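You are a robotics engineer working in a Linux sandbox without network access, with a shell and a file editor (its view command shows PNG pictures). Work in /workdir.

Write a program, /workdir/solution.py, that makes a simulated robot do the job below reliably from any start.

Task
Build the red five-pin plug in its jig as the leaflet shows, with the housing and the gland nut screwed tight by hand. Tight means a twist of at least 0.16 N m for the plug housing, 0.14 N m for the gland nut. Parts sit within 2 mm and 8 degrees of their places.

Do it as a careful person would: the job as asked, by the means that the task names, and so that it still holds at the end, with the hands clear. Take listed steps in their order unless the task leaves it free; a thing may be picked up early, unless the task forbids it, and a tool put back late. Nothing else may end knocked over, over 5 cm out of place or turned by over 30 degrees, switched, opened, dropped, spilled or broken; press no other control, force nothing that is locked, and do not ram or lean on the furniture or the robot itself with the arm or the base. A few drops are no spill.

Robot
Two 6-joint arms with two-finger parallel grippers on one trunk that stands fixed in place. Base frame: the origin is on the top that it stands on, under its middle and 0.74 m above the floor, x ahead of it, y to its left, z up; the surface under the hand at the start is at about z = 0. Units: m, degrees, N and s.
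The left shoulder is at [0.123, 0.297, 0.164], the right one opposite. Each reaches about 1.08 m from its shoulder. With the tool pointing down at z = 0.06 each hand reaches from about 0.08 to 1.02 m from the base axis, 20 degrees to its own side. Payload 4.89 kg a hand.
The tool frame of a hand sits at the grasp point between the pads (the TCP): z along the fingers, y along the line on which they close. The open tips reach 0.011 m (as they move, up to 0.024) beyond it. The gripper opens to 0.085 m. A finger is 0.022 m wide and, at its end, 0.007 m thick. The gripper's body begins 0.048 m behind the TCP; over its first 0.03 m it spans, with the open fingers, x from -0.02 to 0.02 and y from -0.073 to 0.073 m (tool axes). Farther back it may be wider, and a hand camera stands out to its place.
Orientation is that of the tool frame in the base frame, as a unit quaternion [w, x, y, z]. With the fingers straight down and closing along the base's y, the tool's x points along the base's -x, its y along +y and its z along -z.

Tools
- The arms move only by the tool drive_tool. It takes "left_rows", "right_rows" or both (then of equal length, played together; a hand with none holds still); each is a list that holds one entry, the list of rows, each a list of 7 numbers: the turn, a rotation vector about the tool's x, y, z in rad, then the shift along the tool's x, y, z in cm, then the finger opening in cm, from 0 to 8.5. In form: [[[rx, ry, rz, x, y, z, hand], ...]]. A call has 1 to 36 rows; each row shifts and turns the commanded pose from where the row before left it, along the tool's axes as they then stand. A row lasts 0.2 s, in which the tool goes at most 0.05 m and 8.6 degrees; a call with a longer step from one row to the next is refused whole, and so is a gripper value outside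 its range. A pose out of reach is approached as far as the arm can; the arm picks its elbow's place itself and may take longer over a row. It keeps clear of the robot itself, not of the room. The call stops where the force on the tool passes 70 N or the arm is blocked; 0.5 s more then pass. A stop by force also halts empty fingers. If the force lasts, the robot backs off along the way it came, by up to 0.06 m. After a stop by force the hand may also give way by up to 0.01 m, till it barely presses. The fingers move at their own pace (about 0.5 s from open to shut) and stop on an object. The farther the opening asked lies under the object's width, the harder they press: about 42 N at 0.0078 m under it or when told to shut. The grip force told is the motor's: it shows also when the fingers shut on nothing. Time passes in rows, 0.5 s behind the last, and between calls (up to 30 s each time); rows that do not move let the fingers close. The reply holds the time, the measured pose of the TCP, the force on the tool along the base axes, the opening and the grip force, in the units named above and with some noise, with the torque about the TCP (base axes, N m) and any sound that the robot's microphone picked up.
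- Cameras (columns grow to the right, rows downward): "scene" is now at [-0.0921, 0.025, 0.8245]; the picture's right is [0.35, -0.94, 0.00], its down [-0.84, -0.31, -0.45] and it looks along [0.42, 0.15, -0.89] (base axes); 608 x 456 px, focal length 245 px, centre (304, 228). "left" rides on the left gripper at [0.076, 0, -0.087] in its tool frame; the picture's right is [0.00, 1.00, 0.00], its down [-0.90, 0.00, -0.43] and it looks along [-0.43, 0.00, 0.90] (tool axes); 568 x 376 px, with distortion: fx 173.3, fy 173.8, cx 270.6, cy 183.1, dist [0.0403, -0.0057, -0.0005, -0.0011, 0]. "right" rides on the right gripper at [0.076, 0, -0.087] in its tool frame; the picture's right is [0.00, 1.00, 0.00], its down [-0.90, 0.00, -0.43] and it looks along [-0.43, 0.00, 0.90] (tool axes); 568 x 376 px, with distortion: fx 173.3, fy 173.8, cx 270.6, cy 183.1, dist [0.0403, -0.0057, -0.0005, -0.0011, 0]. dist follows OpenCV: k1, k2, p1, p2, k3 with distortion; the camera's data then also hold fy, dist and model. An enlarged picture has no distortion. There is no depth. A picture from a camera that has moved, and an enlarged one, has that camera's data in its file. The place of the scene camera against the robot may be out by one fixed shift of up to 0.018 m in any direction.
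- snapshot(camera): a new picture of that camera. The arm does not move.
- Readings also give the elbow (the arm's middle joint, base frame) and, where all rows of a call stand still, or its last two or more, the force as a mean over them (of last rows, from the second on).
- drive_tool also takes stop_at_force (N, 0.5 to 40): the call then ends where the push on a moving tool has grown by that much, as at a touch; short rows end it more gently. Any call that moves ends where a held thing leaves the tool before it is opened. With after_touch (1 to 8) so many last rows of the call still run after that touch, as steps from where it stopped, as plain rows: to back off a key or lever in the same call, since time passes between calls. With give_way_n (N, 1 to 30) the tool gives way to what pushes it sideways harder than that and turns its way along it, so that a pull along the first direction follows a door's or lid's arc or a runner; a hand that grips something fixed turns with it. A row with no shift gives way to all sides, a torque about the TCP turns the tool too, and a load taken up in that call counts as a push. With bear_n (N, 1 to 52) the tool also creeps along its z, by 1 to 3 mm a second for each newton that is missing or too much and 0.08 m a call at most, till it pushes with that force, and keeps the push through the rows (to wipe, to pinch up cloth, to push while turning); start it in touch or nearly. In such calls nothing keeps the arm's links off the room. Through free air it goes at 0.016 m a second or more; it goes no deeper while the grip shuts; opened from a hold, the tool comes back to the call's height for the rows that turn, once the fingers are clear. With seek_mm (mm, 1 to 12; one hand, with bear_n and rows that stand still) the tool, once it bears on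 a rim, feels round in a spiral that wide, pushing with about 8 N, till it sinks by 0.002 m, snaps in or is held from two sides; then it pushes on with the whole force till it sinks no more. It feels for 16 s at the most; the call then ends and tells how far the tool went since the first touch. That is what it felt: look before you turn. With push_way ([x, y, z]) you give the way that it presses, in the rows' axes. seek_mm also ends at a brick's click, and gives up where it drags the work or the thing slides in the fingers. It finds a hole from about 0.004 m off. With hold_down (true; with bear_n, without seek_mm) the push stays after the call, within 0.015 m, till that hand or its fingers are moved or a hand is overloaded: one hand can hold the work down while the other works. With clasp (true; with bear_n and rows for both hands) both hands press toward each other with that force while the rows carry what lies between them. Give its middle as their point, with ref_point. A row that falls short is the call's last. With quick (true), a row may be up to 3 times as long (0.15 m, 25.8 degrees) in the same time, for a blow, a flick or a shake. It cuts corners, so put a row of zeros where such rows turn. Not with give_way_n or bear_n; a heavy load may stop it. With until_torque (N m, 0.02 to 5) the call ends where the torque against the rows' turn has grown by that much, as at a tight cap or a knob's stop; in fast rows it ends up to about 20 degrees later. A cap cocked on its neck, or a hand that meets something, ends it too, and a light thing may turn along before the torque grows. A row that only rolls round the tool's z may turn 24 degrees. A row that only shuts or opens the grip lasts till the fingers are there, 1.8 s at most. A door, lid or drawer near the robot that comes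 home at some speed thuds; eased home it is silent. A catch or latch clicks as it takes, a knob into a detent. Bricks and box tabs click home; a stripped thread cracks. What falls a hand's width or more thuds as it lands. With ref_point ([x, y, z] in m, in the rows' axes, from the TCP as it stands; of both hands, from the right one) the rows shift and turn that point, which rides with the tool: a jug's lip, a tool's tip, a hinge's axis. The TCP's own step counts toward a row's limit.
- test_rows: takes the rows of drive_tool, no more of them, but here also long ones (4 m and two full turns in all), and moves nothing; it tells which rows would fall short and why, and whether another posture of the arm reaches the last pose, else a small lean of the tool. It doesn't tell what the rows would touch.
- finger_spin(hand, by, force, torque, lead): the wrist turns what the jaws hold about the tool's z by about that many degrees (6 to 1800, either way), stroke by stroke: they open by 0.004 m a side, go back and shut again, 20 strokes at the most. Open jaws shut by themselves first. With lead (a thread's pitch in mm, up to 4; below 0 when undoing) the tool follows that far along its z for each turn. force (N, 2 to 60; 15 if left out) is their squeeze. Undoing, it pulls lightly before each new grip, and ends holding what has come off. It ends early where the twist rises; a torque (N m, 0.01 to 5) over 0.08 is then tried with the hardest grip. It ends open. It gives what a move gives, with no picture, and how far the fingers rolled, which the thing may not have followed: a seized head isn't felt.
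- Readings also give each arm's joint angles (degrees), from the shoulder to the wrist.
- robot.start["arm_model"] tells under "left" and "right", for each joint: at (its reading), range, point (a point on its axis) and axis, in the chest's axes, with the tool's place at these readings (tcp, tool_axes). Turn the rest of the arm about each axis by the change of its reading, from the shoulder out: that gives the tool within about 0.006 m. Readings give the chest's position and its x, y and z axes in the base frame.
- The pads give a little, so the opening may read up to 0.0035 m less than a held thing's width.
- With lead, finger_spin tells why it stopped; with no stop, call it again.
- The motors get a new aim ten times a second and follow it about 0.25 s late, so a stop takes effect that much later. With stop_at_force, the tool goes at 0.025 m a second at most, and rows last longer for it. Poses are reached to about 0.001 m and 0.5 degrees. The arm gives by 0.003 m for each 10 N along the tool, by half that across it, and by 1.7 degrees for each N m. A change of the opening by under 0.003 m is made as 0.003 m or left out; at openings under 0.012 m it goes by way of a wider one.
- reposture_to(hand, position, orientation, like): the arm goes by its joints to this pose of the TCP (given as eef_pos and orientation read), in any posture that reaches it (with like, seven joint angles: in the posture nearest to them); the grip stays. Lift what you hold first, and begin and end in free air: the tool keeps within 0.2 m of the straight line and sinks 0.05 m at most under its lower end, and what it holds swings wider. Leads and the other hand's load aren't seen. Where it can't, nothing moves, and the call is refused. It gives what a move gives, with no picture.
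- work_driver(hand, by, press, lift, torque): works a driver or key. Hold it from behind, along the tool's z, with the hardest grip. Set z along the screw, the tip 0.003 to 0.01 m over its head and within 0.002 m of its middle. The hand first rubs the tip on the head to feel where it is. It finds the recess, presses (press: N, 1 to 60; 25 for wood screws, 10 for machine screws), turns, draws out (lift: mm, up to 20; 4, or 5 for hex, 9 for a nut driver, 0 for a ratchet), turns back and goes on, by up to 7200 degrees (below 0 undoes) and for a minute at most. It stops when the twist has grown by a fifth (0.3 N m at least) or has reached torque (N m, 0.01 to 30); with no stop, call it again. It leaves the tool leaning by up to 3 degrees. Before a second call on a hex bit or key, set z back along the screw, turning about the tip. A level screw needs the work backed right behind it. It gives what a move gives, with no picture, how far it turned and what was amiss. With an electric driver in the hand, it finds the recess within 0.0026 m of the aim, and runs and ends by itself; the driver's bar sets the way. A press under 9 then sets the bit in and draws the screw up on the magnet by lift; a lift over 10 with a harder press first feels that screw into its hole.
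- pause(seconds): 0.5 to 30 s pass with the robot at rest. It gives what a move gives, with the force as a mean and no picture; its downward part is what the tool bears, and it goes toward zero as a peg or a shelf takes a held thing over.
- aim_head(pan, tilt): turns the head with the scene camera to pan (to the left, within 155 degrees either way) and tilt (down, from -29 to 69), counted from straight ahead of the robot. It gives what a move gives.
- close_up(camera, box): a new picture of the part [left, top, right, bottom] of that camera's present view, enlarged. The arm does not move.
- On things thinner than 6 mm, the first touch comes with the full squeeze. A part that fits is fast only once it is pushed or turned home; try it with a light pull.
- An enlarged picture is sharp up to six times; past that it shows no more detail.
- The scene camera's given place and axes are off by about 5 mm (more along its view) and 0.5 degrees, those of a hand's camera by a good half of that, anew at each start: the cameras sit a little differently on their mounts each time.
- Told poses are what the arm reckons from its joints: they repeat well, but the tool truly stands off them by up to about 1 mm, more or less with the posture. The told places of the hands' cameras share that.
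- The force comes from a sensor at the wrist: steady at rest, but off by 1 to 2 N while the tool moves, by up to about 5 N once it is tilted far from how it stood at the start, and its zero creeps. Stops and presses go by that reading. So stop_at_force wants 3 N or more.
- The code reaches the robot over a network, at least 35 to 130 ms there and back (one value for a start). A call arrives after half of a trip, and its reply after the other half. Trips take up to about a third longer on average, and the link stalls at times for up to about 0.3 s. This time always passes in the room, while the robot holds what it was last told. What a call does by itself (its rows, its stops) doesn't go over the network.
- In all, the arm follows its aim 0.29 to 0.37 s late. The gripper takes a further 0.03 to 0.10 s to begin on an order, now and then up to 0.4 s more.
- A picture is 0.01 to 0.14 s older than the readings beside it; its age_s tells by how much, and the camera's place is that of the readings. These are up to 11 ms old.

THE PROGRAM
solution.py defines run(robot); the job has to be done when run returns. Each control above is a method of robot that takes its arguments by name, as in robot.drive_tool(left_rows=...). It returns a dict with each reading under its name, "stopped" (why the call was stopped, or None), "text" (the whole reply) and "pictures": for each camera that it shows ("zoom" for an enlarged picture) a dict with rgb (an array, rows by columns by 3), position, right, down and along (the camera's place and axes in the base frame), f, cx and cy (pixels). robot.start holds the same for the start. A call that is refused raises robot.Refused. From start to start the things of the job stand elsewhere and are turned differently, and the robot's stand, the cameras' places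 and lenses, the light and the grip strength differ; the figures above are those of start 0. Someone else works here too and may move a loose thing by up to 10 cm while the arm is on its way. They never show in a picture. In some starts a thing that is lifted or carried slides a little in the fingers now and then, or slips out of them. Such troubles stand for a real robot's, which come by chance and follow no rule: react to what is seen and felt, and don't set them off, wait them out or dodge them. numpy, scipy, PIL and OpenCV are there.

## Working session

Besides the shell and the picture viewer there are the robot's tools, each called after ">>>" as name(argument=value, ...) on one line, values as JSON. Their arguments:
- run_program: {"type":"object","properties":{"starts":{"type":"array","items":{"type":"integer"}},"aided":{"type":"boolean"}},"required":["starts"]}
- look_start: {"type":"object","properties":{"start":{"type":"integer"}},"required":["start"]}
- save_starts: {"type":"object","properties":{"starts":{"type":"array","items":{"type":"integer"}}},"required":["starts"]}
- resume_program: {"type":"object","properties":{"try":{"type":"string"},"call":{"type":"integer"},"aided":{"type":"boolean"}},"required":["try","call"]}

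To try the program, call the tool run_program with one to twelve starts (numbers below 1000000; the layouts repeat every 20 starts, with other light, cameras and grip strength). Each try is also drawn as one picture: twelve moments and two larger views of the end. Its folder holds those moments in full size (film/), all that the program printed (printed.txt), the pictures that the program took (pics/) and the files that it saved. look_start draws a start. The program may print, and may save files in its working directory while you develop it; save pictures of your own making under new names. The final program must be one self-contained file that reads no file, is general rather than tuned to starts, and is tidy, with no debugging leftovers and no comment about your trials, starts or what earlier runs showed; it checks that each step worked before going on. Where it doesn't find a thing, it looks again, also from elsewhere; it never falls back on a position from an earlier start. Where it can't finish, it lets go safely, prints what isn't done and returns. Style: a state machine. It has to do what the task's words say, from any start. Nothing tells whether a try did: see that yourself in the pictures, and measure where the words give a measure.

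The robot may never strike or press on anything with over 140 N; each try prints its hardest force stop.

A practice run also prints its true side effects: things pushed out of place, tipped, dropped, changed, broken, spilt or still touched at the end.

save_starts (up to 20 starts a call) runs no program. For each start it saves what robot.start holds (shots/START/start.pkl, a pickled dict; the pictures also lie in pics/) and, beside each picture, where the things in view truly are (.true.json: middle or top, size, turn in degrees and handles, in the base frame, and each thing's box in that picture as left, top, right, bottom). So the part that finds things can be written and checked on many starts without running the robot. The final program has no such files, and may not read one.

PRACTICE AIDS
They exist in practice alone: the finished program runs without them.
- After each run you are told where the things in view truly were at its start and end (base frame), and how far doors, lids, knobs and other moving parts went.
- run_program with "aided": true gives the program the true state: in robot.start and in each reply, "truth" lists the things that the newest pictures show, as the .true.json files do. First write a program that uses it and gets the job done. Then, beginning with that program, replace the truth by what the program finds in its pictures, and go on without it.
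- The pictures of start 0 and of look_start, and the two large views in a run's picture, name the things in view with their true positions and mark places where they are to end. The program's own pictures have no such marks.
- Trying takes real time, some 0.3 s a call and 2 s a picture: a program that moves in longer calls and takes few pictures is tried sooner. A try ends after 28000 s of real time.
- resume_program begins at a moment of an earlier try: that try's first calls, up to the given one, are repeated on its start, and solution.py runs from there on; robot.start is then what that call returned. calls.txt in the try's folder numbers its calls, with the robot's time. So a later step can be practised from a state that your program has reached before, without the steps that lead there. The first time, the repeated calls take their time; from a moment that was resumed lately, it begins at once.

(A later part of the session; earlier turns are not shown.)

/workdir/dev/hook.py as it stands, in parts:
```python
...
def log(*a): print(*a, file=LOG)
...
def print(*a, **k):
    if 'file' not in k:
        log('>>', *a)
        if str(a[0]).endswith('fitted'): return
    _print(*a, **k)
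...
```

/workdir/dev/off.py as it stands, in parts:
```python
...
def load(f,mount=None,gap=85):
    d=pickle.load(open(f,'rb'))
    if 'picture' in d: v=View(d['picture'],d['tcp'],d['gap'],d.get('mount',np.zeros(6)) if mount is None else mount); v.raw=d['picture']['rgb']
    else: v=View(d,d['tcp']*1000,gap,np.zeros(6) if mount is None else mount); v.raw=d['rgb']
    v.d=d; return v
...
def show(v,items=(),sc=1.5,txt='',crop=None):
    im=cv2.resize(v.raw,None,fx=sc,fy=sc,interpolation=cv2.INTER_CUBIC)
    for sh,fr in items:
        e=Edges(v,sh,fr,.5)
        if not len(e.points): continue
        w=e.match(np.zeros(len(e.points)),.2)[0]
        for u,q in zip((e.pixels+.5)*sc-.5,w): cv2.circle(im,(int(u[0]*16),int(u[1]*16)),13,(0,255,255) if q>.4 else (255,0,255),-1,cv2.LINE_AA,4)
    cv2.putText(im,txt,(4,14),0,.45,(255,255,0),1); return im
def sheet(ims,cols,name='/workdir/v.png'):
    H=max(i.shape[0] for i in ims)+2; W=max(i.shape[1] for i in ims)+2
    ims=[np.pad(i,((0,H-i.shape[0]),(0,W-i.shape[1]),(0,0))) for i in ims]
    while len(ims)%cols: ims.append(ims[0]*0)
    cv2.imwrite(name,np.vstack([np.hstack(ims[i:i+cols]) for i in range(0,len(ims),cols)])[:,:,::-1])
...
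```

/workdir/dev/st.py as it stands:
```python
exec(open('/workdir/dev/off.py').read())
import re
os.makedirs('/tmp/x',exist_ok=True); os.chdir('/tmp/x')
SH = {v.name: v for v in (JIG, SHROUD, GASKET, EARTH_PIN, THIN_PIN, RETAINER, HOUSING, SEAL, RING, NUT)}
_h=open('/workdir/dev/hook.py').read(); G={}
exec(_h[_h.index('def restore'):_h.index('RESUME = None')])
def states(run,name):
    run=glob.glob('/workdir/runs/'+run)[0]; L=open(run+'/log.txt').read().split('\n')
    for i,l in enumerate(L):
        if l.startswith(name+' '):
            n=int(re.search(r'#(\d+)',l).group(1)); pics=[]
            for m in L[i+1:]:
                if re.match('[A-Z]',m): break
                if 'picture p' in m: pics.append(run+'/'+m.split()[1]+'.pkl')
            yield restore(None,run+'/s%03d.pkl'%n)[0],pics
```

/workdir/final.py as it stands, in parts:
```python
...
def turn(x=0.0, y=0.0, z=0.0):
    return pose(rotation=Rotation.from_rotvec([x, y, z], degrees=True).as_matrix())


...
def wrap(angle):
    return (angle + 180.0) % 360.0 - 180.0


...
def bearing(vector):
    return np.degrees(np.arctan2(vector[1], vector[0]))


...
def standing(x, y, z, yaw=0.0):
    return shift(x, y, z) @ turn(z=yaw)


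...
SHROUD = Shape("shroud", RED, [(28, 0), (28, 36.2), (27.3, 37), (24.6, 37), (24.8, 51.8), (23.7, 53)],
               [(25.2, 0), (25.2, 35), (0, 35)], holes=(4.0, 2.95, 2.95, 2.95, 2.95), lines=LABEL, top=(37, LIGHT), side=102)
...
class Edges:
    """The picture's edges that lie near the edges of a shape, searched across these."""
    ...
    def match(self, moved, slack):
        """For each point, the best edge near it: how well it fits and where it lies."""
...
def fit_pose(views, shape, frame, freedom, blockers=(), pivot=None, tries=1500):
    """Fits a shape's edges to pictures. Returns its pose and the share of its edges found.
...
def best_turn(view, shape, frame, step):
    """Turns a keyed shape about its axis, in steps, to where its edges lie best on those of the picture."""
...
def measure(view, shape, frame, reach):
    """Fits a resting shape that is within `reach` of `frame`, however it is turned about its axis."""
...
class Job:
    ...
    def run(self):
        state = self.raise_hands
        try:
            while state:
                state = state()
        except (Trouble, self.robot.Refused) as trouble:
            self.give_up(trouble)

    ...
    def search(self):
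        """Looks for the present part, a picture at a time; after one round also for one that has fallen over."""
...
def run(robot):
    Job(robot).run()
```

>>> run_program(starts=[100,101,102,103,104,105,106,107,108,109,110,111], aided=false)

```text
start 100: the program ran to its end; ended at 661 s after 341 calls; force stops 0; side effects: none; picture: runs/033_start100/film.png
truly, at the start (base frame, m): plug shroud middle [0.316, 0.352, 0.031], turned -99.0 degrees; pin retainer middle [0.373, -0.035, 0.01], turned -78.0 degrees; gasket middle [0.234, 0.367, 0.007], turned -99.0 degrees; cable seal middle [0.386, -0.099, 0.013], turned -78.0 degrees; clamp ring middle [0.397, -0.15, 0.01], turned -78.0 degrees; plug housing middle [0.329, 0.436, 0.036], turned -99.0 degrees; gland nut middle [0.248, 0.453, 0.017], turned -99.0 degrees; five-pin plug leaflet middle [0.588, 0.102, 0.133], turned -94.0 degrees; gland tray middle [0.384, -0.089, 0.007], turned -78.0 degrees; electric cross screwdriver middle [0.339, 0.92, 0.159], turned -90.0 degrees; way bar (green end pushed in: it drives in; red: o middle [0.334, 0.92, 0.108], slid to 0.005 (shut -0.005, open 0.005); pin holder middle [0.135, 0.109, 0.014], turned -76.0 degrees; electric cross screwdriver shaft middle [0.34, 0.92, 0.055], turned to 0.0 degrees (shut 0.0, open 360.0); housing tray middle [0.283, 0.401, 0.007], turned -99.0 degrees
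truly, at the end (base frame, m): plug shroud middle [0.298, 0.15, 0.039], turned -89.0 degrees; gasket middle [0.3, 0.15, 0.052], turned -97.0 degrees; cable seal middle [0.299, 0.15, 0.118], turned -73.0 degrees; plug housing middle [0.3, 0.15, 0.087], turned -99.0 degrees; gland nut middle [0.3, 0.15, 0.123], turned -97.0 degrees; scorched tier middle [0.38, -0.39, 0.021], turned -90.0 degrees; housing tray middle [0.283, 0.401, 0.007], turned -99.0 degrees; gland tray middle [0.384, -0.089, 0.007], turned -78.0 degrees; tower lid middle [0.275, -0.39, 0.007], turned -90.0 degrees; socket tier middle [0.38, -0.49, 0.021], turned -90.0 degrees; charger tier middle [0.275, -0.49, 0.015], turned -90.0 degrees; electric cross screwdriver middle [0.339, 0.92, 0.159], turned -90.0 degrees; way bar (green end pushed in: it drives in; red: o middle [0.334, 0.92, 0.108], slid to 0.005 (shut -0.005, open 0.005)
truly, parts that move: way bar (green end pushed in: it drives in; red: o slides from -5 (shut) to 5 (open) mm: 5 at the start, 5 to 5 on the way, 5 at the end; electric cross screwdriver shaft turns from 0 (shut) to 360 (open) degrees: 0 at the start, 0 to 0 on the way, 0 at the end
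The plug is built.
real 1225 s, pictures 53

start 101: the program ran to its end; ended at 614 s after 276 calls; force stops 0; side effects: none; picture: runs/033_start101/film.png
truly, at the start (base frame, m): plug shroud middle [0.397, 0.157, 0.031], turned -103.0 degrees; pin retainer middle [0.449, -0.138, 0.01], turned -100.0 degrees; gasket middle [0.317, 0.176, 0.007], turned -103.0 degrees; cable seal middle [0.438, -0.202, 0.013], turned -100.0 degrees; clamp ring middle [0.429, -0.253, 0.01], turned -100.0 degrees; thick earth pin middle [0.203, -0.205, 0.038], turned -122.0 degrees; plug housing middle [0.416, 0.24, 0.036], turned -103.0 degrees; gland nut middle [0.337, 0.261, 0.017], turned -103.0 degrees; five-pin plug leaflet middle [0.622, -0.003, 0.133], turned -90.0 degrees; scorched tier middle [0.38, -0.54, 0.021], turned -90.0 degrees; gland tray middle [0.44, -0.192, 0.007], turned -100.0 degrees; socket tier middle [0.38, -0.64, 0.021], turned -90.0 degrees; tower lid middle [0.275, -0.54, 0.007], turned -90.0 degrees; housing tray middle [0.367, 0.208, 0.007], turned -103.0 degrees; charger tier middle [0.275, -0.64, 0.015], turned -90.0 degrees; pin holder middle [0.203, -0.205, 0.014], turned -122.0 degrees
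truly, at the end (base frame, m): plug shroud middle [0.298, 0.0, 0.039], turned -90.0 degrees; pin retainer middle [0.299, 0.0, 0.071], turned -90.0 degrees; gasket middle [0.299, 0.0, 0.052], turned -102.0 degrees; cable seal middle [0.3, -0.001, 0.118], turned -103.0 degrees; clamp ring middle [0.299, -0.001, 0.124], turned -103.0 degrees; plug housing middle [0.3, 0.0, 0.087], turned -103.0 degrees; gland nut middle [0.3, 0.0, 0.123], turned -104.0 degrees; scorched tier middle [0.38, -0.54, 0.021], turned -90.0 degrees; tower lid middle [0.275, -0.54, 0.007], turned -90.0 degrees; housing tray middle [0.367, 0.208, 0.007], turned -103.0 degrees; pin holder middle [0.203, -0.205, 0.014], turned -122.0 degrees; gland tray middle [0.44, -0.192, 0.007], turned -100.0 degrees; socket tier middle [0.38, -0.64, 0.021], turned -90.0 degrees; charger tier middle [0.275, -0.64, 0.015], turned -90.0 degrees; electric cross screwdriver middle [0.339, 0.77, 0.159], turned -90.0 degrees
The plug is built.
real 1166 s, pictures 54

start 102: the program ran to its end; ended at 614 s after 280 calls; force stops 0; side effects: none; picture: runs/033_start102/film.png
truly, at the start (base frame, m): plug shroud middle [0.292, 0.161, 0.031], turned -63.0 degrees; pin retainer middle [0.358, -0.177, 0.01], turned -92.0 degrees; gasket middle [0.218, 0.124, 0.007], turned -63.0 degrees; cable seal middle [0.355, -0.242, 0.013], turned -92.0 degrees; clamp ring middle [0.353, -0.294, 0.01], turned -92.0 degrees; thick earth pin middle [0.202, -0.145, 0.038], turned -78.0 degrees; plug housing middle [0.253, 0.236, 0.036], turned -63.0 degrees; gland nut middle [0.178, 0.202, 0.017], turned -63.0 degrees; five-pin plug leaflet middle [0.579, -0.029, 0.133], turned -92.0 degrees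; gland tray middle [0.356, -0.232, 0.007], turned -92.0 degrees; scorched tier middle [0.38, -0.54, 0.021], turned -90.0 degrees; tower lid middle [0.275, -0.54, 0.007], turned -90.0 degrees; pin holder middle [0.202, -0.145, 0.014], turned -78.0 degrees
truly, at the end (base frame, m): plug shroud middle [0.298, 0.0, 0.039], turned -91.0 degrees; pin retainer middle [0.3, -0.001, 0.071], turned -91.0 degrees; gasket middle [0.3, -0.001, 0.052], turned -65.0 degrees; cable seal middle [0.301, -0.001, 0.118], turned -94.0 degrees; clamp ring middle [0.301, 0.0, 0.124], turned -96.0 degrees; plug housing middle [0.3, 0.0, 0.087], turned -64.0 degrees; gland nut middle [0.3, 0.0, 0.123], turned -65.0 degrees; scorched tier middle [0.38, -0.54, 0.021], turned -90.0 degrees; gland tray middle [0.356, -0.232, 0.007], turned -92.0 degrees; tower lid middle [0.275, -0.54, 0.007], turned -90.0 degrees; housing tray middle [0.236, 0.181, 0.007], turned -63.0 degrees; socket tier middle [0.38, -0.64, 0.021], turned -90.0 degrees; charger tier middle [0.275, -0.64, 0.015], turned -90.0 degrees; pin holder middle [0.202, -0.145, 0.014], turned -78.0 degrees; electric cross screwdriver middle [0.339, 0.77, 0.159], turned -90.0 degrees; way bar (green end pushed in: it drives in; red: o middle [0.334, 0.77, 0.108], slid to 0.005 (shut -0.005, open 0.005)
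truly, parts that move: way bar (green end pushed in: it drives in; red: o slides from -5 (shut) to 5 (open) mm: 5 at the start, 5 to 5 on the way, 5 at the end
The plug is built.
real 1163 s, pictures 53

start 103: the program ran to its end; ended at 673 s after 350 calls; force stops 0; side effects: none; picture: runs/033_start103/film.png
truly, at the start (base frame, m): plug shroud middle [0.315, 0.295, 0.031], turned -77.0 degrees; pin retainer middle [0.316, -0.045, 0.01], turned -88.0 degrees; gasket middle [0.235, 0.276, 0.007], turned -77.0 degrees; cable seal middle [0.319, -0.11, 0.013], turned -88.0 degrees; clamp ring middle [0.321, -0.162, 0.01], turned -88.0 degrees; plug housing middle [0.295, 0.377, 0.036], turned -77.0 degrees; gland nut middle [0.214, 0.361, 0.017], turned -77.0 degrees; five-pin plug leaflet middle [0.512, 0.086, 0.133], turned -91.0 degrees; gland tray middle [0.318, -0.1, 0.007], turned -88.0 degrees; housing tray middle [0.266, 0.327, 0.007], turned -77.0 degrees
truly, at the end (base frame, m): plug shroud middle [0.198, 0.1, 0.039], turned -89.0 degrees; pin retainer middle [0.2, 0.1, 0.071], turned -89.0 degrees; gasket middle [0.201, 0.101, 0.052], turned -79.0 degrees; cable seal middle [0.2, 0.1, 0.118], turned -86.0 degrees; clamp ring middle [0.201, 0.1, 0.124], turned -73.0 degrees; plug housing middle [0.2, 0.1, 0.087], turned -76.0 degrees; gland nut middle [0.2, 0.1, 0.123], turned -77.0 degrees; scorched tier middle [0.28, -0.44, 0.021], turned -90.0 degrees; housing tray middle [0.266, 0.327, 0.007], turned -77.0 degrees; gland tray middle [0.318, -0.1, 0.007], turned -88.0 degrees; tower lid middle [0.175, -0.44, 0.007], turned -90.0 degrees; socket tier middle [0.28, -0.54, 0.021], turned -90.0 degrees; pin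 holder middle [0.122, -0.093, 0.014], turned -68.0 degrees; charger tier middle [0.175, -0.54, 0.015], turned -90.0 degrees
The plug is built.
real 1238 s, pictures 55

start 104: the program ran to its end; ended at 639 s after 326 calls; force stops 0; side effects: none; picture: runs/033_start104/film.png
truly, at the start (base frame, m): plug shroud middle [0.286, 0.244, 0.031], turned -120.0 degrees; pin retainer middle [0.285, -0.085, 0.01], turned -122.0 degrees; gasket middle [0.214, 0.286, 0.007], turned -120.0 degrees; cable seal middle [0.25, -0.14, 0.013], turned -122.0 degrees; clamp ring middle [0.223, -0.184, 0.01], turned -122.0 degrees; plug housing middle [0.327, 0.318, 0.036], turned -120.0 degrees; gland nut middle [0.258, 0.362, 0.017], turned -120.0 degrees; five-pin plug leaflet middle [0.532, 0.161, 0.133], turned -93.0 degrees; housing tray middle [0.272, 0.302, 0.007], turned -120.0 degrees; gland tray middle [0.256, -0.132, 0.007], turned -122.0 degrees; scorched tier middle [0.33, -0.44, 0.021], turned -90.0 degrees
truly, at the end (base frame, m): plug shroud middle [0.248, 0.1, 0.039], turned -91.0 degrees; pin retainer middle [0.25, 0.099, 0.071], turned -90.0 degrees; gasket middle [0.25, 0.099, 0.052], turned -123.0 degrees; cable seal middle [0.25, 0.1, 0.118], turned -124.0 degrees; plug housing middle [0.25, 0.1, 0.087], turned -120.0 degrees; gland nut middle [0.25, 0.1, 0.123], turned -107.0 degrees; scorched tier middle [0.33, -0.44, 0.021], turned -90.0 degrees; gland tray middle [0.256, -0.132, 0.007], turned -122.0 degrees; tower lid middle [0.225, -0.44, 0.007], turned -90.0 degrees; housing tray middle [0.272, 0.302, 0.007], turned -120.0 degrees; socket tier middle [0.33, -0.54, 0.021], turned -90.0 degrees; charger tier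 middle [0.225, -0.54, 0.015], turned -90.0 degrees; electric cross screwdriver middle [0.289, 0.87, 0.159], turned -90.0 degrees; five-pin plug leaflet middle [0.532, 0.161, 0.133], turned -93.0 degrees
The plug is built.
real 1204 s, pictures 55

start 105: the program ran to its end; ended at 651 s after 283 calls; force stops 0; side effects: none; picture: runs/033_start105/film.png
truly, at the start (base frame, m): plug shroud middle [0.332, 0.246, 0.031], turned -113.0 degrees; pin retainer middle [0.323, -0.095, 0.01], turned -73.0 degrees; gasket middle [0.256, 0.279, 0.007], turned -113.0 degrees; cable seal middle [0.342, -0.157, 0.013], turned -73.0 degrees; clamp ring middle [0.358, -0.207, 0.01], turned -73.0 degrees; plug housing middle [0.364, 0.324, 0.036], turned -113.0 degrees; gland nut middle [0.29, 0.359, 0.017], turned -113.0 degrees; five-pin plug leaflet middle [0.573, 0.142, 0.133], turned -91.0 degrees; gland tray middle [0.339, -0.148, 0.007], turned -73.0 degrees
truly, at the end (base frame, m): plug shroud middle [0.297, 0.1, 0.039], turned -89.0 degrees; gasket middle [0.299, 0.1, 0.052], turned -109.0 degrees; cable seal middle [0.299, 0.1, 0.118], turned -39.0 degrees; plug housing middle [0.3, 0.1, 0.087], turned -112.0 degrees; gland nut middle [0.3, 0.1, 0.123], turned -111.0 degrees; scorched tier middle [0.38, -0.44, 0.021], turned -90.0 degrees; gland tray middle [0.339, -0.148, 0.007], turned -73.0 degrees; tower lid middle [0.275, -0.44, 0.007], turned -90.0 degrees; housing tray middle [0.311, 0.301, 0.007], turned -113.0 degrees; socket tier middle [0.38, -0.54, 0.021], turned -90.0 degrees; charger tier middle [0.275, -0.54, 0.015], turned -90.0 degrees; electric cross screwdriver middle [0.339, 0.87, 0.159], turned -90.0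 degrees; way bar (green end pushed in: it drives in; red: o middle [0.334, 0.87, 0.108], slid to 0.005 (shut -0.005, open 0.005)
truly, parts that move: way bar (green end pushed in: it drives in; red: o slides from -5 (shut) to 5 (open) mm: 5 at the start, 5 to 5 on the way, 5 at the end
The plug is built.
real 1237 s, pictures 53

start 106: the program ran to its end; ended at 626 s after 283 calls; force stops 0; side effects: none; picture: runs/033_start106/film.png
truly, at the start (base frame, m): plug shroud middle [0.3, 0.163, 0.031], turned -93.0 degrees; pin retainer middle [0.385, -0.144, 0.01], turned -91.0 degrees; gasket middle [0.218, 0.168, 0.007], turned -93.0 degrees; cable seal middle [0.384, -0.209, 0.013], turned -91.0 degrees; clamp ring middle [0.384, -0.261, 0.01], turned -91.0 degrees; thick earth pin middle [0.213, -0.187, 0.038], turned -108.0 degrees; plug housing middle [0.304, 0.247, 0.036], turned -93.0 degrees; gland nut middle [0.222, 0.255, 0.017], turned -93.0 degrees; five-pin plug leaflet middle [0.593, -0.034, 0.133], turned -94.0 degrees; gland tray middle [0.384, -0.199, 0.007], turned -91.0 degrees; scorched tier middle [0.38, -0.54, 0.021], turned -90.0 degrees; tower leaflet middle [0.614, -0.78, 0.133], turned -90.0 degrees; socket tier middle [0.38, -0.64, 0.021], turned -90.0 degrees; housing tray middle [0.262, 0.208, 0.007], turned -93.0 degrees; pin holder middle [0.213, -0.187, 0.014], turned -108.0 degrees; tower lid middle [0.275, -0.54, 0.007], turned -90.0 degrees
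truly, at the end (base frame, m): plug shroud middle [0.298, 0.0, 0.039], turned -91.0 degrees; pin retainer middle [0.299, -0.001, 0.071], turned -91.0 degrees; gasket middle [0.299, -0.001, 0.052], turned -97.0 degrees; cable seal middle [0.299, 0.0, 0.118], turned -94.0 degrees; clamp ring middle [0.299, 0.0, 0.124], turned -92.0 degrees; plug housing middle [0.3, 0.0, 0.087], turned -95.0 degrees; gland nut middle [0.3, 0.0, 0.123], turned -94.0 degrees; scorched tier middle [0.38, -0.54, 0.021], turned -90.0 degrees; tower lid middle [0.275, -0.54, 0.007], turned -90.0 degrees; gland tray middle [0.384, -0.199, 0.007], turned -91.0 degrees; housing tray middle [0.262, 0.208, 0.007], turned -93.0 degrees; pin holder middle [0.213, -0.187, 0.014], turned -108.0 degrees; socket tier middle [0.38, -0.64, 0.021], turned -90.0 degrees; charger tier middle [0.275, -0.64, 0.015], turned -90.0 degrees; electric cross screwdriver middle [0.339, 0.77, 0.159], turned -90.0 degrees
The plug is built.
real 1180 s, pictures 55

start 107: the program ran to its end; ended at 613 s after 284 calls; force stops 0; side effects: none; picture: runs/033_start107/film.png
truly, at the start (base frame, m): plug shroud middle [0.278, 0.161, 0.031], turned -75.0 degrees; pin retainer middle [0.369, -0.129, 0.01], turned -92.0 degrees; gasket middle [0.198, 0.14, 0.007], turned -75.0 degrees; cable seal middle [0.367, -0.194, 0.013], turned -92.0 degrees; clamp ring middle [0.365, -0.246, 0.01], turned -92.0 degrees; plug housing middle [0.255, 0.243, 0.036], turned -75.0 degrees; gland nut middle [0.175, 0.224, 0.017], turned -75.0 degrees; five-pin plug leaflet middle [0.572, 0.051, 0.133], turned -94.0 degrees; scorched tier middle [0.38, -0.54, 0.021], turned -90.0 degrees; socket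 tier middle [0.38, -0.64, 0.021], turned -90.0 degrees; gland tray middle [0.367, -0.184, 0.007], turned -92.0 degrees; tower lid middle [0.275, -0.54, 0.007], turned -90.0 degrees
truly, at the end (base frame, m): plug shroud middle [0.298, 0.0, 0.039], turned -89.0 degrees; pin retainer middle [0.3, 0.0, 0.071], turned -89.0 degrees; gasket middle [0.3, 0.0, 0.052], turned -75.0 degrees; cable seal middle [0.299, 0.0, 0.118], turned -104.0 degrees; clamp ring middle [0.3, 0.0, 0.124], turned -89.0 degrees; plug housing middle [0.3, 0.0, 0.087], turned -74.0 degrees; gland nut middle [0.3, 0.0, 0.123], turned -72.0 degrees; scorched tier middle [0.38, -0.54, 0.021], turned -90.0 degrees; tower lid middle [0.275, -0.54, 0.007], turned -90.0 degrees; gland tray middle [0.367, -0.184, 0.007], turned -92.0 degrees; housing tray middle [0.227, 0.192, 0.007], turned -75.0 degrees; socket tier middle [0.38, -0.64, 0.021], turned -90.0 degrees; charger tier middle [0.275, -0.64, 0.015], turned -90.0 degrees; electric cross screwdriver middle [0.339, 0.77, 0.159], turned -90.0 degrees; pin holder middle [0.168, -0.147, 0.014], turned -75.0 degrees
The plug is built.
real 1155 s, pictures 54

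start 108: the program ran to its end; ended at 879 s after 365 calls; force stops 0; side effects: none; picture: runs/033_start108/film.png
truly, at the start (base frame, m): plug shroud middle [0.331, 0.216, 0.031], turned -62.0 degrees; pin retainer middle [0.283, -0.194, 0.01], turned -74.0 degrees; gasket middle [0.257, 0.178, 0.007], turned -62.0 degrees; cable seal middle [0.301, -0.256, 0.013], turned -74.0 degrees; clamp ring middle [0.315, -0.306, 0.01], turned -74.0 degrees; plug housing middle [0.29, 0.291, 0.036], turned -62.0 degrees; gland nut middle [0.216, 0.255, 0.017], turned -62.0 degrees; five-pin plug leaflet middle [0.602, 0.079, 0.133], turned -92.0 degrees; gland tray middle [0.298, -0.247, 0.007], turned -74.0 degrees; housing tray middle [0.274, 0.235, 0.007], turned -62.0 degrees
truly, at the end (base frame, m): plug shroud middle [0.298, 0.0, 0.039], turned -91.0 degrees; gasket middle [0.3, -0.001, 0.052], turned -52.0 degrees; cable seal middle [0.3, 0.0, 0.118], turned -76.0 degrees; plug housing middle [0.3, 0.0, 0.087], turned -63.0 degrees; gland nut middle [0.3, 0.0, 0.123], turned -64.0 degrees; scorched tier middle [0.38, -0.54, 0.021], turned -90.0 degrees; gland tray middle [0.298, -0.247, 0.007], turned -74.0 degrees; housing tray middle [0.274, 0.235, 0.007], turned -62.0 degrees; tower lid middle [0.275, -0.54, 0.007], turned -90.0 degrees; socket tier middle [0.38, -0.64, 0.021], turned -90.0 degrees; charger tier middle [0.275, -0.64, 0.015], turned -90.0 degrees; electric cross screwdriver middle [0.339, 0.77, 0.159], turned -90.0 degrees; way bar (green end pushed in: it drives in; red: o middle [0.334, 0.77, 0.108], slid to 0.005 (shut -0.005, open 0.005)
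truly, parts that move: way bar (green end pushed in: it drives in; red: o slides from -5 (shut) to 5 (open) mm: 5 at the start, 5 to 5 on the way, 5 at the end
shroud: slipped out of the fingers
gasket: slipped out of the fingers
The plug is built.
real 1637 s, pictures 71

start 109: the program ran to its end; ended at 626 s after 267 calls; force stops 0; side effects: none; picture: runs/033_start109/film.png
truly, at the start (base frame, m): plug shroud middle [0.318, 0.169, 0.031], turned -117.0 degrees; pin retainer middle [0.338, -0.13, 0.01], turned -78.0 degrees; gasket middle [0.245, 0.208, 0.007], turned -117.0 degrees; cable seal middle [0.351, -0.194, 0.013], turned -78.0 degrees; clamp ring middle [0.362, -0.245, 0.01], turned -78.0 degrees; plug housing middle [0.357, 0.245, 0.036], turned -117.0 degrees; gland nut middle [0.285, 0.286, 0.017], turned -117.0 degrees; five-pin plug leaflet middle [0.59, 0.021, 0.133], turned -83.0 degrees; scorched tier middle [0.38, -0.54, 0.021], turned -90.0 degrees; socket tier middle [0.38, -0.64, 0.021], turned -90.0 degrees; tower leaflet middle [0.614, -0.78, 0.133], turned -90.0 degrees; gland tray middle [0.349, -0.184, 0.007], turned -78.0 degrees
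truly, at the end (base frame, m): plug shroud middle [0.298, 0.0, 0.039], turned -89.0 degrees; pin retainer middle [0.3, 0.0, 0.071], turned -89.0 degrees; gasket middle [0.3, 0.0, 0.052], turned -115.0 degrees; cable seal middle [0.3, 0.0, 0.118], turned -108.0 degrees; clamp ring middle [0.3, 0.0, 0.124], turned -78.0 degrees; plug housing middle [0.3, 0.0, 0.087], turned -116.0 degrees; gland nut middle [0.3, 0.0, 0.123], turned -116.0 degrees; scorched tier middle [0.38, -0.54, 0.021], turned -90.0 degrees; housing tray middle [0.302, 0.226, 0.007], turned -117.0 degrees; tower lid middle [0.275, -0.54, 0.007], turned -90.0 degrees; gland tray middle [0.349, -0.184, 0.007], turned -78.0 degrees; pin holder middle [0.213, -0.196, 0.014], turned -84.0 degrees; socket tier middle [0.38, -0.64, 0.021], turned -90.0 degrees; charger tier middle [0.275, -0.64, 0.015], turned -90.0 degrees; electric cross screwdriver middle [0.339, 0.77, 0.159], turned -90.0 degrees
The plug is built.
real 1191 s, pictures 53

start 110: the program ran to its end; ended at 609 s after 278 calls; force stops 0; side effects: none; picture: runs/033_start110/film.png
truly, at the start (base frame, m): plug shroud middle [0.282, 0.185, 0.031], turned -108.0 degrees; pin retainer middle [0.391, -0.164, 0.01], turned -99.0 degrees; gasket middle [0.204, 0.212, 0.007], turned -108.0 degrees; cable seal middle [0.382, -0.228, 0.013], turned -99.0 degrees; clamp ring middle [0.374, -0.28, 0.01], turned -99.0 degrees; plug housing middle [0.308, 0.266, 0.036], turned -108.0 degrees; gland nut middle [0.231, 0.295, 0.017], turned -108.0 degrees; five-pin plug leaflet middle [0.574, 0.076, 0.133], turned -93.0 degrees; scorched tier middle [0.38, -0.54, 0.021], turned -90.0 degrees; socket tier middle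 [0.38, -0.64, 0.021], turned -90.0 degrees; tower lid middle [0.275, -0.54, 0.007], turned -90.0 degrees; charger tier middle [0.275, -0.64, 0.015], turned -90.0 degrees; gland tray middle [0.383, -0.218, 0.007], turned -99.0 degrees; tower leaflet middle [0.614, -0.78, 0.133], turned -90.0 degrees; tower foot middle [0.305, -0.78, 0.07], turned -90.0 degrees
truly, at the end (base frame, m): plug shroud middle [0.297, 0.0, 0.039], turned -90.0 degrees; pin retainer middle [0.3, 0.0, 0.071], turned -90.0 degrees; gasket middle [0.299, 0.0, 0.052], turned -106.0 degrees; cable seal middle [0.3, 0.0, 0.118], turned -102.0 degrees; clamp ring middle [0.3, 0.0, 0.124], turned -114.0 degrees; plug housing middle [0.3, 0.0, 0.087], turned -108.0 degrees; gland nut middle [0.3, 0.0, 0.123], turned -108.0 degrees; scorched tier middle [0.38, -0.54, 0.021], turned -90.0 degrees; housing tray middle [0.257, 0.239, 0.007], turned -108.0 degrees; tower lid middle [0.275, -0.54, 0.007], turned -90.0 degrees; gland tray middle [0.383, -0.218, 0.007], turned -99.0 degrees; pin holder middle [0.203, -0.177, 0.014], turned -111.0 degrees; socket tier middle [0.38, -0.64, 0.021], turned -90.0 degrees; charger tier middle [0.275, -0.64, 0.015], turned -90.0 degrees; electric cross screwdriver middle [0.339, 0.77, 0.159], turned -90.0 degrees
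The plug is built.
real 1155 s, pictures 53

start 111: the program ran to its end; ended at 621 s after 293 calls; force stops 0; side effects: none; picture: runs/033_start111/film.png
truly, at the start (base frame, m): plug shroud middle [0.245, 0.161, 0.031], turned -67.0 degrees; pin retainer middle [0.322, -0.137, 0.01], turned -96.0 degrees; gasket middle [0.169, 0.129, 0.007], turned -67.0 degrees; cable seal middle [0.315, -0.202, 0.013], turned -96.0 degrees; clamp ring middle [0.31, -0.254, 0.01], turned -96.0 degrees; thick earth pin middle [0.14, -0.124, 0.038], turned -57.0 degrees; plug housing middle [0.211, 0.239, 0.036], turned -67.0 degrees; gland nut middle [0.134, 0.209, 0.017], turned -67.0 degrees; five-pin plug leaflet middle [0.54, 0.049, 0.133], turned -99.0 degrees; scorched tier middle [0.33, -0.54, 0.021], turned -90.0 degrees; gland tray middle [0.316, -0.192, 0.007], turned -96.0 degrees; socket tier middle [0.33, -0.64, 0.021], turned -90.0 degrees; tower lid middle [0.225, -0.54, 0.007], turned -90.0 degrees; tower leaflet middle [0.564, -0.78, 0.133], turned -90.0 degrees
truly, at the end (base frame, m): plug shroud middle [0.247, 0.0, 0.039], turned -89.0 degrees; pin retainer middle [0.249, 0.0, 0.071], turned -87.0 degrees; gasket middle [0.249, -0.001, 0.052], turned -64.0 degrees; cable seal middle [0.249, 0.0, 0.118], turned -95.0 degrees; clamp ring middle [0.249, 0.0, 0.124], turned -111.0 degrees; plug housing middle [0.25, 0.0, 0.087], turned -63.0 degrees; gland nut middle [0.25, 0.0, 0.123], turned -66.0 degrees; scorched tier middle [0.33, -0.54, 0.021], turned -90.0 degrees; tower lid middle [0.225, -0.54, 0.007], turned -90.0 degrees; gland tray middle [0.316, -0.192, 0.007], turned -96.0 degrees; socket tier middle [0.33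, -0.64, 0.021], turned -90.0 degrees; housing tray middle [0.191, 0.184, 0.007], turned -67.0 degrees; charger tier middle [0.225, -0.64, 0.015], turned -90.0 degrees; electric cross screwdriver middle [0.289, 0.77, 0.159], turned -90.0 degrees
The plug is built.
real 1170 s, pictures 54
```

```bash
cd /workdir; python3 dev/sum.py 033 | cut -c1-250
```

```text
033_start100 gasket:sa(30)pclirv | earth pin:sa(15)pclirv | thin pin:sa(15)pclirv | thin pin:sa(30)pclirv | gland nut:sa(15)pclirwv | The plug is built.
033_start101 earth pin:ssapclirv | thin pin:sa(15)pclirv | The plug is built.
033_start102 gland nut:sa(15)pclirwv | The plug is built.
033_start103 gasket:sa(30)pclirv | housing:sa(15)pclirwv | gland nut:sa(30)pa(30)a(15)pclirwv | The plug is built.
033_start104 gasket:sa(30)pclirv | gland nut:sa(15)a(15)a(15)pclirwv | The plug is built.
033_start105 clamp ring:sapcli~rv | gland nut:sa(15)pclirwv | The plug is built.
033_start106 earth pin:ssapclirv | gland nut:sa(15)apclirwv | The plug is built.
033_start107 earth pin:ssapclirv | gland nut:sa(15)pclirwv | The plug is built.
033_start108 shroud:sapcliXvsseRDssaaapclirv | gasket:sapcXsseapaapclirv | retainer:sapcli~rv | gland nut:sa(15)pclirwv | The plug is built.
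033_start109 The plug is built.
033_start110 gland nut:sa(15)pclirwv | The plug is built.
033_start111 housing:sa(15)pclirwv | gland nut:sa(15)apclirwv | The plug is built.
```

View /workdir/runs/033_start108/film.png

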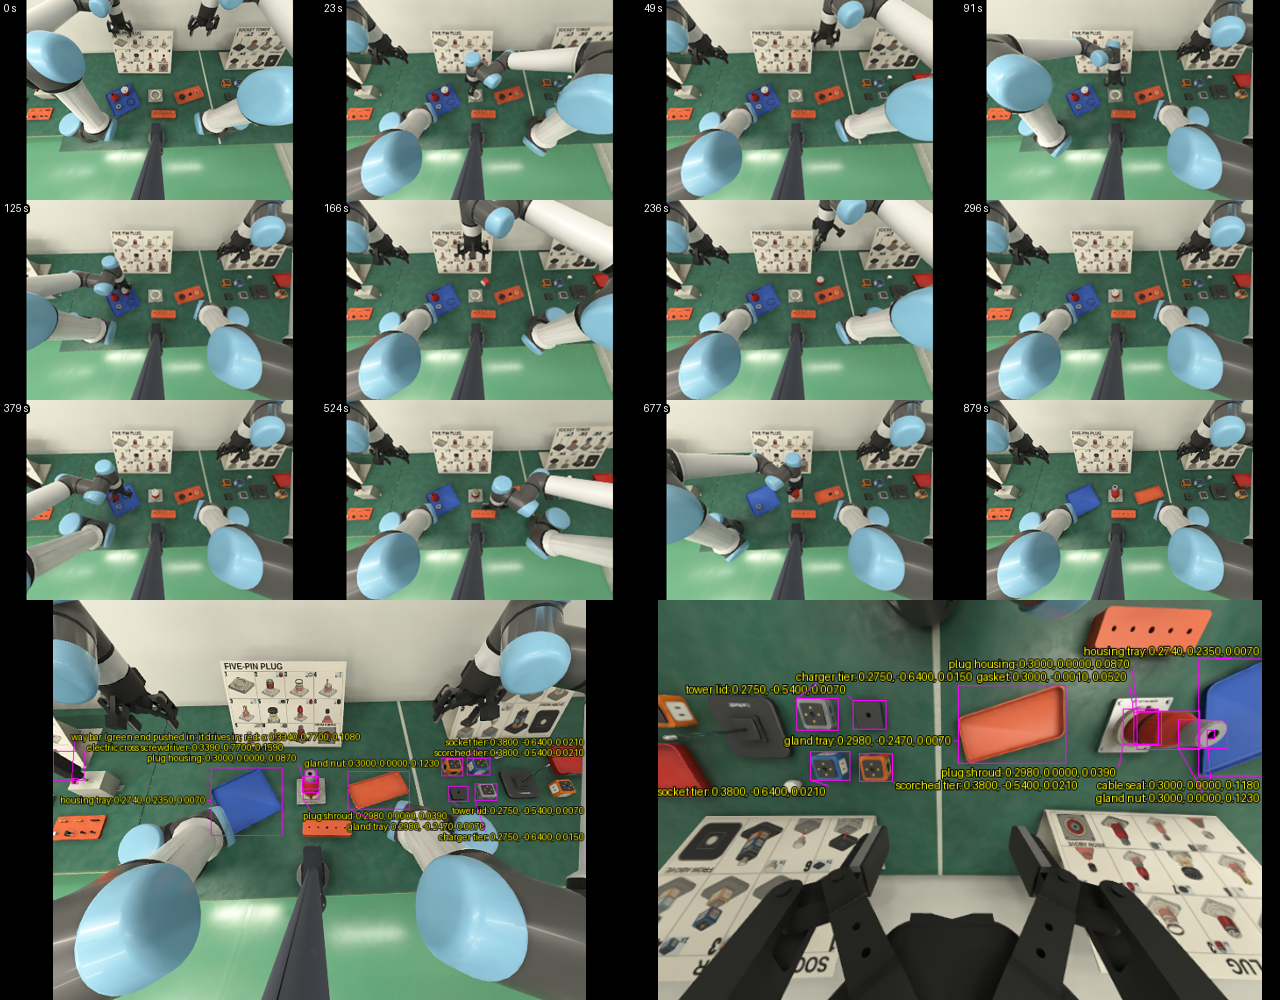

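```bash
cd /workdir && f() { sed -n "/$2/,/$3/p" runs/033_start$1/log.txt | grep -v "miss .*deg $" | sed 's/ real.*//; s/^ *//; s/; .s line.*//; s/ Tz.\{5,6\}//' | cut -c1-135 | head -$4; echo; }; f 103 '^APPROACH .gland' '^CARRY' 32; f 104 '^APPROACH .gland' '^PICK' 22; f 108 '^CARRY .shroud' '^INSPECT' 14;  f 108 '^SET_DOWN .shroud' '^CARRY' 50 | grep -v "^#"; f 108 '^CARRY .gasket' '^LINE' 60 | grep -v "seen [tercgh][^a]"
```

```text
APPROACH [gland nut] #288
#289 530s drive r [ 341.1 -279.7  329.5] gap 85.3 F [-0.5, 0.4, -0.2]
plan left heading 0 lean 30 shorts 8
#299 537s drive l [216.9 360.9 100.2] gap 85.3 F [2.5, -1.1, -0.5]  
picture p051 at [212.9 360.7  16.7]
seen gland nut 2.40 [214.2 360.9   4. ] yaw 0.0 tilt 0.0
PICK [gland nut] #300
take left [219.7 360.9  37.5] h 0 pitch 30 roll 0 shorts 0
#301 539s drive l [219.2 361.2 100.2] gap 51.2 F [2.4, -0.3, -0.4]
#302 543s drive l [219.8 361.   36.9] gap 51.2 F [1.9, -0.2, -0.9] 
#303 544s drive l [219.9 361.   36.9] gap 0.0 F [1.7, -0.2, -0.7] 
#304 545s drive l [219.8 361.   36.8] gap 50.8 F [1.8, -0.4, -0.8]
#305 547s drive l [219.6 360.6 100.2] gap 50.8 F [2.8, -0.6, -1.2]  
APPROACH [gland nut] #305
plan left heading -15 lean 30 shorts 9
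#316 553s drive l [219.6 359.3  99.6] gap 85.3 F [2.0, -1.2, -1.4]  
picture p052 at [214.2 360.9  16.7]
seen gland nut 1.73 [244.4 303.3   4. ] yaw 0.0 tilt 0.0
APPROACH [gland nut] #317
plan left heading 0 lean 15 shorts 11
#330 561s drive l [246.8 303.8 100.3] gap 85.3 F [1.9, -0.8, -0.6]
picture p053 at [244.4 303.3  16.7]
seen gland nut 2.24 [244.7 303.5   4. ] yaw 0.0 tilt 0.0
PICK [gland nut] #331
take left [247.  303.5  37.2] h 0 pitch 15 roll 0 shorts 0
#332 563s drive l [246.8 303.8 100.3] gap 51.2 F [1.7, -0.6, -0.7]
#333 567s drive l [247.4 303.1  36.7] gap 51.2 F [1.4, -0.6, -0.3] 
#334 569s drive l [247.4 303.2  36.8] gap 36.0 F [1.3, -0.7, -0.2] 
CARRY [gland nut] #334

APPROACH [gland nut] #263
#264 508s drive r [ 338.  -280.4  330.8] gap 85.3 F [0.2, 0.3, -0.2]  
plan left heading 0 lean 15 shorts 11
#277 514s drive l [259.9 361.8 100.3] gap 84.8 F [0.5, -1.0, 0.8]  
picture p051 at [257.7 362.3  16.7]
seen gland nut 2.08 [251.7 300.9   4. ] yaw 0.0 tilt 0.0
APPROACH [gland nut] #278
plan left heading 0 lean 15 shorts 11
#291 520s drive l [253.5 301.4 100.2] gap 84.8 F [0.5, -0.6, 0.5]  
picture p052 at [251.7 300.9  16.7]
seen gland nut 2.41 [247.3 269.2   4. ] yaw 0.0 tilt 0.0
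APPROACH [gland nut] #292
plan left heading 0 lean 15 shorts 11
#305 526s drive l [249.5 269.2 100.1] gap 84.8 F [0.1, -0.6, 0.6]
picture p053 at [247.3 269.2  16.7]
seen gland nut 2.41 [247.6 269.2   4. ] yaw 0.0 tilt 0.0
PICK [gland nut] #306

CARRY [shroud] #65
#67 128s drive l [299.6   0.6 133.4] gap 55.5 F [0.4, 1.0, -1.1]  
LINE_UP [shroud] #67
picture p019 at [299.6   0.5 111.9]
fit shroud [2, 1, 3, 1.5, 3, 4] moved [-0.1  0.2 -0.9] -> [299.7   0.7  84.5] yaw -179.8 tilt 0.2 support 0.72
fit shroud [6, 1.5, 9, 3, 14, 4] moved [-0.1  0.2 -0.9] -> [299.7   0.7  84.5] yaw -179.8 tilt 0.2 support 0.72
INSERT [shroud] #68
#69 132s drive l [299.5   0.2  86.1] gap 51.2 F [-1.0, 0.1, 1.7]  
#70 132s drive l [299.3   0.3  85.3] gap 0.0 F [0.3, 0.1, -0.2]stopped in row 1 (left hand): the held thing left the tool; the commande
miss [-0.3  0.   7.2] 0.1 deg FAILED
#71 135s drive l [299.7   0.1  64.9] gap 0.0 F [-0.3, 0.4, 0.6] 
LOST [shroud] #71
>> shroud: slipped out of the fingers
INSPECT [shroud] #71

SET_DOWN [shroud] #95
place [ 418.1 -194.7   21.5] h -30 pitch 70 roll 0 part tilt 0
SEARCH [shroud] #99
picture p026 at [ 411. -190.    0.]
seen shroud 1.81 [ 408.6 -191.5    0. ] yaw -85.1 tilt 0.0
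seen retainer 1.82 [ 281.4 -195.6    4. ] yaw -163.4 tilt 0.0
seen clamp ring 1.50 [ 755.1 -174.3    4. ] yaw 0.0 tilt 0.0
leads []
SEARCH [shroud] #102
APPROACH [shroud] #102
plan right heading 45 lean 0 shorts 0
picture p027 at [ 408.6 -191.5   26.5]
seen shroud 1.57 [ 409.8 -189.5   -0. ] yaw 58.1 tilt 0.0
APPROACH [shroud] #105
plan right heading -60 lean 0 shorts 0
picture p028 at [ 409.8 -189.5   26.5]
seen shroud 1.77 [ 410.  -189.5    0. ] yaw -85.8 tilt 0.0
APPROACH [shroud] #108
plan right heading 45 lean 0 shorts 0
picture p029 at [ 410.  -189.5   26.5]
seen shroud 1.82 [ 410.  -189.6    0. ] yaw -85.8 tilt 0.0
PICK [shroud] #111
take right [ 410.  -189.6   48. ] h 45 pitch 0 roll 0 shorts 0
CARRY [shroud] #114

CARRY [gasket] #133
#135 313s drive l [266.4 160.7 110.5] gap 0.0 F [-0.1, 0.4, -0.4] stopped in row 5 (left hand): the held thing left the tool; the comma
miss [-33.2 134.4   0.1] 0.3 deg FAILED
LOST [gasket] #135
>> gasket: slipped out of the fingers
SEARCH [gasket] #135
#137 316s drive l [312.8 175.3 340. ] gap 85.3 F [-0.6, 0.3, -0.4]
picture p033 at [262.9 175.3   0. ]
seen gasket 2.79 [257.2 188.9   4. ] yaw 0.0 tilt 0.0
leads [[257.0, 189.0, 5.0], [184.0, -12.0, 5.0]]
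SEARCH [gasket] #138
EXAMINE [gasket] #138
#140 329s drive l [257.4 188.8 114.2] gap 85.3 F [0.3, 0.3, 0.4] 
picture p034 at [257.2 189.3   4.8]
#143 332s drive l [357.3 189.3 114.1] gap 85.3 F [-0.2, -0.3, 0.0]
picture p035 at [257.2 189.3   4.8]
#146 335s drive l [257.2 189.9 114.1] gap 85.3 F [0.8, 0.0, -0.5]
picture p036 at [257.2 189.3   4.8]
fallen 2.30 [257.9 189.2   6.1] tilt 1.1 toward -173
plan left heading 0 lean 0 shorts 0
APPROACH [gasket] #148
plan left heading 0 lean 0 shorts 0
#150 363s drive l [258.4 164.1 100.3] gap 85.3 F [0.3, 0.2, 0.3] 
picture p037 at [257.6 189.8   7.7]
seen gasket 2.30 [257.6 188.9   4. ] yaw 0.0 tilt 0.0
PICK [gasket] #151
take left [257.6 162.9  29.4] h 0 pitch 0 roll 0 shorts 0
#152 365s drive l [257.2 162.5 100.2] gap 18.3 F [0.0, 0.3, 0.1] 
#153 370s drive l [257.6 162.6  35.7] gap 18.3 F [-0.1, 0.2, 0.2] 
#154 372s drive l [257.6 162.8  28. ] gap 18.3 F [0.3, 0.1, 0.8]stopped in row 9 (left hand): TOUCH
#155 373s drive l [258.  162.8  28.9] gap 18.3 F [-0.6, 0.0, 0.1] 
#156 374s drive l [257.9 162.8  28.9] gap 0.0 F [-0.3, -0.4, 0.2] 
#157 375s drive l [257.9 162.8  28.9] gap 18.0 F [-0.2, -0.1, 0.1] 
#158 377s drive l [257.5 163.5 100.3] gap 18.0 F [0.4, -0.1, -0.1]  
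APPROACH [gasket] #158
plan left heading -15 lean 0 shorts 0
#160 379s drive l [263.9 214.2 100. ] gap 85.3 F [0.0, 0.0, 0.0] 
picture p038 at [257.6 188.9   7.7]
seen gasket 2.28 [310.  218.2   4. ] yaw 0.0 tilt 0.0
APPROACH [gasket] #161
plan left heading -15 lean 0 shorts 0
#163 382s drive l [303.6 192.9 100.1] gap 85.3 F [0.3, -0.1, 0.2]
picture p039 at [310.  218.2   7.7]
seen gasket 2.31 [310.3 218.1   4. ] yaw 0.0 tilt 0.0
PICK [gasket] #164
take left [303.6 193.   29.4] h -15 pitch 0 roll 0 shorts 0
#165 385s drive l [303.6 192.9 100.1] gap 18.3 F [0.3, 0.2, 0.3]
#166 389s drive l [303.6 193.1  35.2] gap 18.3 F [0.1, 0.1, 0.2]
#167 391s drive l [304.  193.   27.9] gap 18.3 F [0.4, 0.6, 0.6]stopped in row 9 (left hand): TOUCH
#168 392s drive l [303.8 192.9  28.9] gap 18.3 F [0.1, 0.2, 0.2]
#169 394s drive l [303.8 192.9  28.9] gap 5.6 F [-0.1, 0.2, 0.6]
CARRY [gasket] #169
#171 397s drive l [300.3 -25.7 109.5] gap 5.3 F [-0.2, 0.5, -0.2]
LINE_UP [gasket] #171
```

```bash
cd /workdir && cat > dev/t22.py <<'E'
exec(open('/workdir/dev/off.py').read())
ims=[]
for n in (27,28,29):
    v=load('/workdir/runs/033_start108/p%03d.pkl'%n)
    for z in (0,-1,1):
        f,s=fit_pose([v],SHROUD,standing(410,-189.5,z,-85.8),[1,1,0,0,0,4]); print(n,z,'%.2f'%s,[round(float(np.mean(Edges(v,SHROUD,f@turn(z=a),.3).match(np.zeros(len(Edges(v,SHROUD,f@turn(z=a),.3).points)),.25)[0])),2) for a in range(0,360,72)])
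    f,s=fit_pose([v],SHROUD,standing(410,-189.5,0,-85.8),[1,1,0,0,0,4]);ims.append(show(v,[(SHROUD,f)],.9))
sheet(ims,3)
E
python3 dev/t22.py; grep -h "seen shroud" runs/033_*/log.txt | awk '{printf "%s ", $3}'
```

```text
27 0 0.57 [0.62, 0.56, 0.56, 0.56, 0.56]
27 -1 0.46 [0.53, 0.47, 0.46, 0.46, 0.47]
27 1 0.55 [0.61, 0.55, 0.56, 0.55, 0.56]
28 0 0.54 [0.6, 0.55, 0.54, 0.54, 0.54]
28 -1 0.42 [0.49, 0.45, 0.44, 0.44, 0.44]
28 1 0.57 [0.62, 0.56, 0.55, 0.55, 0.56]
29 0 0.58 [0.63, 0.56, 0.56, 0.56, 0.56]
29 -1 0.47 [0.53, 0.46, 0.47, 0.47, 0.46]
29 1 0.57 [0.63, 0.56, 0.56, 0.56, 0.56]
2.05 1.97 2.03 1.99 2.08 1.98 1.99 1.93 2.00 2.09 2.16 2.16 2.10 2.15 2.09 2.02 2.16 2.11 2.15 2.13 2.10 1.81 1.57 1.77 1.82 2.19 2.07 2.06 2.03 2.06 1.90 2.15 2.09 
```

View /workdir/v.png

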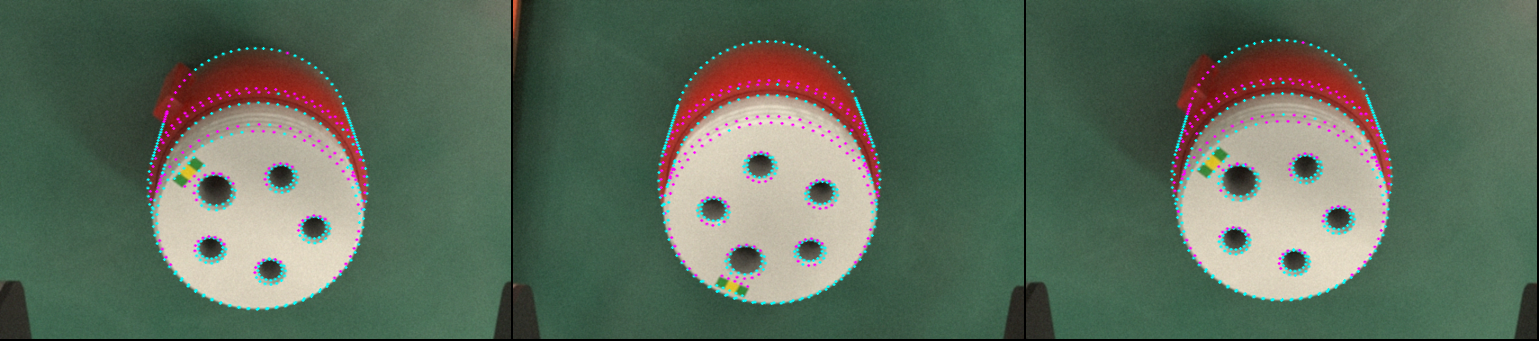

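```bash
cd /workdir && cat > dev/t23.py <<'E'
exec(open('/workdir/dev/st.py').read())
cv2.setNumThreads(1)
def measure2(view, shape, frame, reach):
    frame, support = fit_pose([view], shape.plain, frame, [reach, reach, 0, 0, 0, 0], tries=500)
    frame = best_turn(view, shape, frame, 4)
    fits=sorted([fit_pose([view], shape, frame @ turn(z=a), [1, 1, 0, 0, 0, 4], tries=300) for a in range(0,360,72)],key=lambda f:-f[1])
    return fits[0][0], fits[0][1]-fits[1][1]
def one(run):
    out=[]; L=open(run+'/log.txt').read().split('\n'); rng=np.random.default_rng(1)
    for i,l in enumerate(L):
        m=re.match(r'APPROACH \[(shroud|retainer)\]',l)
        if not m: continue
        sh=SH[m.group(1)]; blk=[]
        for x in L[i+1:]:
            if re.match('[A-Z]',x): break
            blk.append(x)
        p=[x.split()[1] for x in blk if 'picture p' in x]; s=[x for x in blk if 'seen '+sh.name in x]
        if not p or not s: continue
        v=load(run+'/'+p[0]+'.pkl'); c=np.array(re.search(r'\[(.*)\]',s[0]).group(1).split(),float)
        A=[];B=[];M=[]
        for k in range(4):
            g=standing(*(c+np.r_[rng.uniform(-1.5,1.5,2),0]),0)
            A.append(round(bearing(measure(v,sh,g,3)[0][:3,0]))); f,mg=measure2(v,sh,g,3); B.append(round(bearing(f[:3,0]))); M.append(mg)
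        bad=lambda a:np.abs(wrap(np.array(a)-B[0])).max()>5
        out.append('%s:%.3f%s'%(sh.name[:2],min(M),' !%s %s'%(A,B) if bad(A) or bad(B) else ''))
    return run[-12:]+' '+' '.join(out)
from multiprocessing import Pool
for o in Pool(2).map(one,sorted(glob.glob('/workdir/runs/033_*')+glob.glob('/workdir/runs/028_*')+glob.glob('/workdir/runs/026_*'))): print(o)
E
time python3 dev/t23.py
```

```text
/026_start30 sh:0.075 re:0.120
/026_start31 sh:0.073 re:0.136 re:0.121
/026_start32 sh:0.080 re:0.135
/026_start34 sh:0.089
/026_start35 sh:0.077 re:0.107
/026_start36 sh:0.078 re:0.127 re:0.117 re:0.136 re:0.123 re:0.134 re:0.120 re:0.124 re:0.124 re:0.114
/026_start37 sh:0.072 re:0.115
/026_start38 sh:0.064 re:0.100
/026_start39 sh:0.076 re:0.117
/026_start41 sh:0.081 re:0.127
/026_start42 sh:0.058 re:0.099
/026_start48 sh:0.078 re:0.131
/028_start10 sh:0.081
/028_start11 sh:0.074 sh:0.067 re:0.108 re:0.105
/028_start12 sh:0.078 sh:0.061 re:0.123 re:0.095
/028_start13 sh:0.081 sh:0.064
s/028_start8 sh:0.082 re:0.125
s/028_start9 sh:0.081 sh:0.062 re:0.126 re:0.126
033_start100 sh:0.070 re:0.122
033_start101 sh:0.076 re:0.124
033_start102 sh:0.062 re:0.104
033_start103 sh:0.062 re:0.112
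033_start104 sh:0.072 re:0.111
033_start105 sh:0.078 re:0.138
033_start106 sh:0.076 re:0.131
033_start107 sh:0.080 re:0.121
033_start108 sh:0.077 sh:0.054 sh:0.039 sh:0.062 re:0.094
033_start109 sh:0.074 re:0.132
033_start110 sh:0.072 re:0.104
033_start111 sh:0.080 re:0.119
real	6m25.453s
user	12m26.718s
sys	0m7.567s
```

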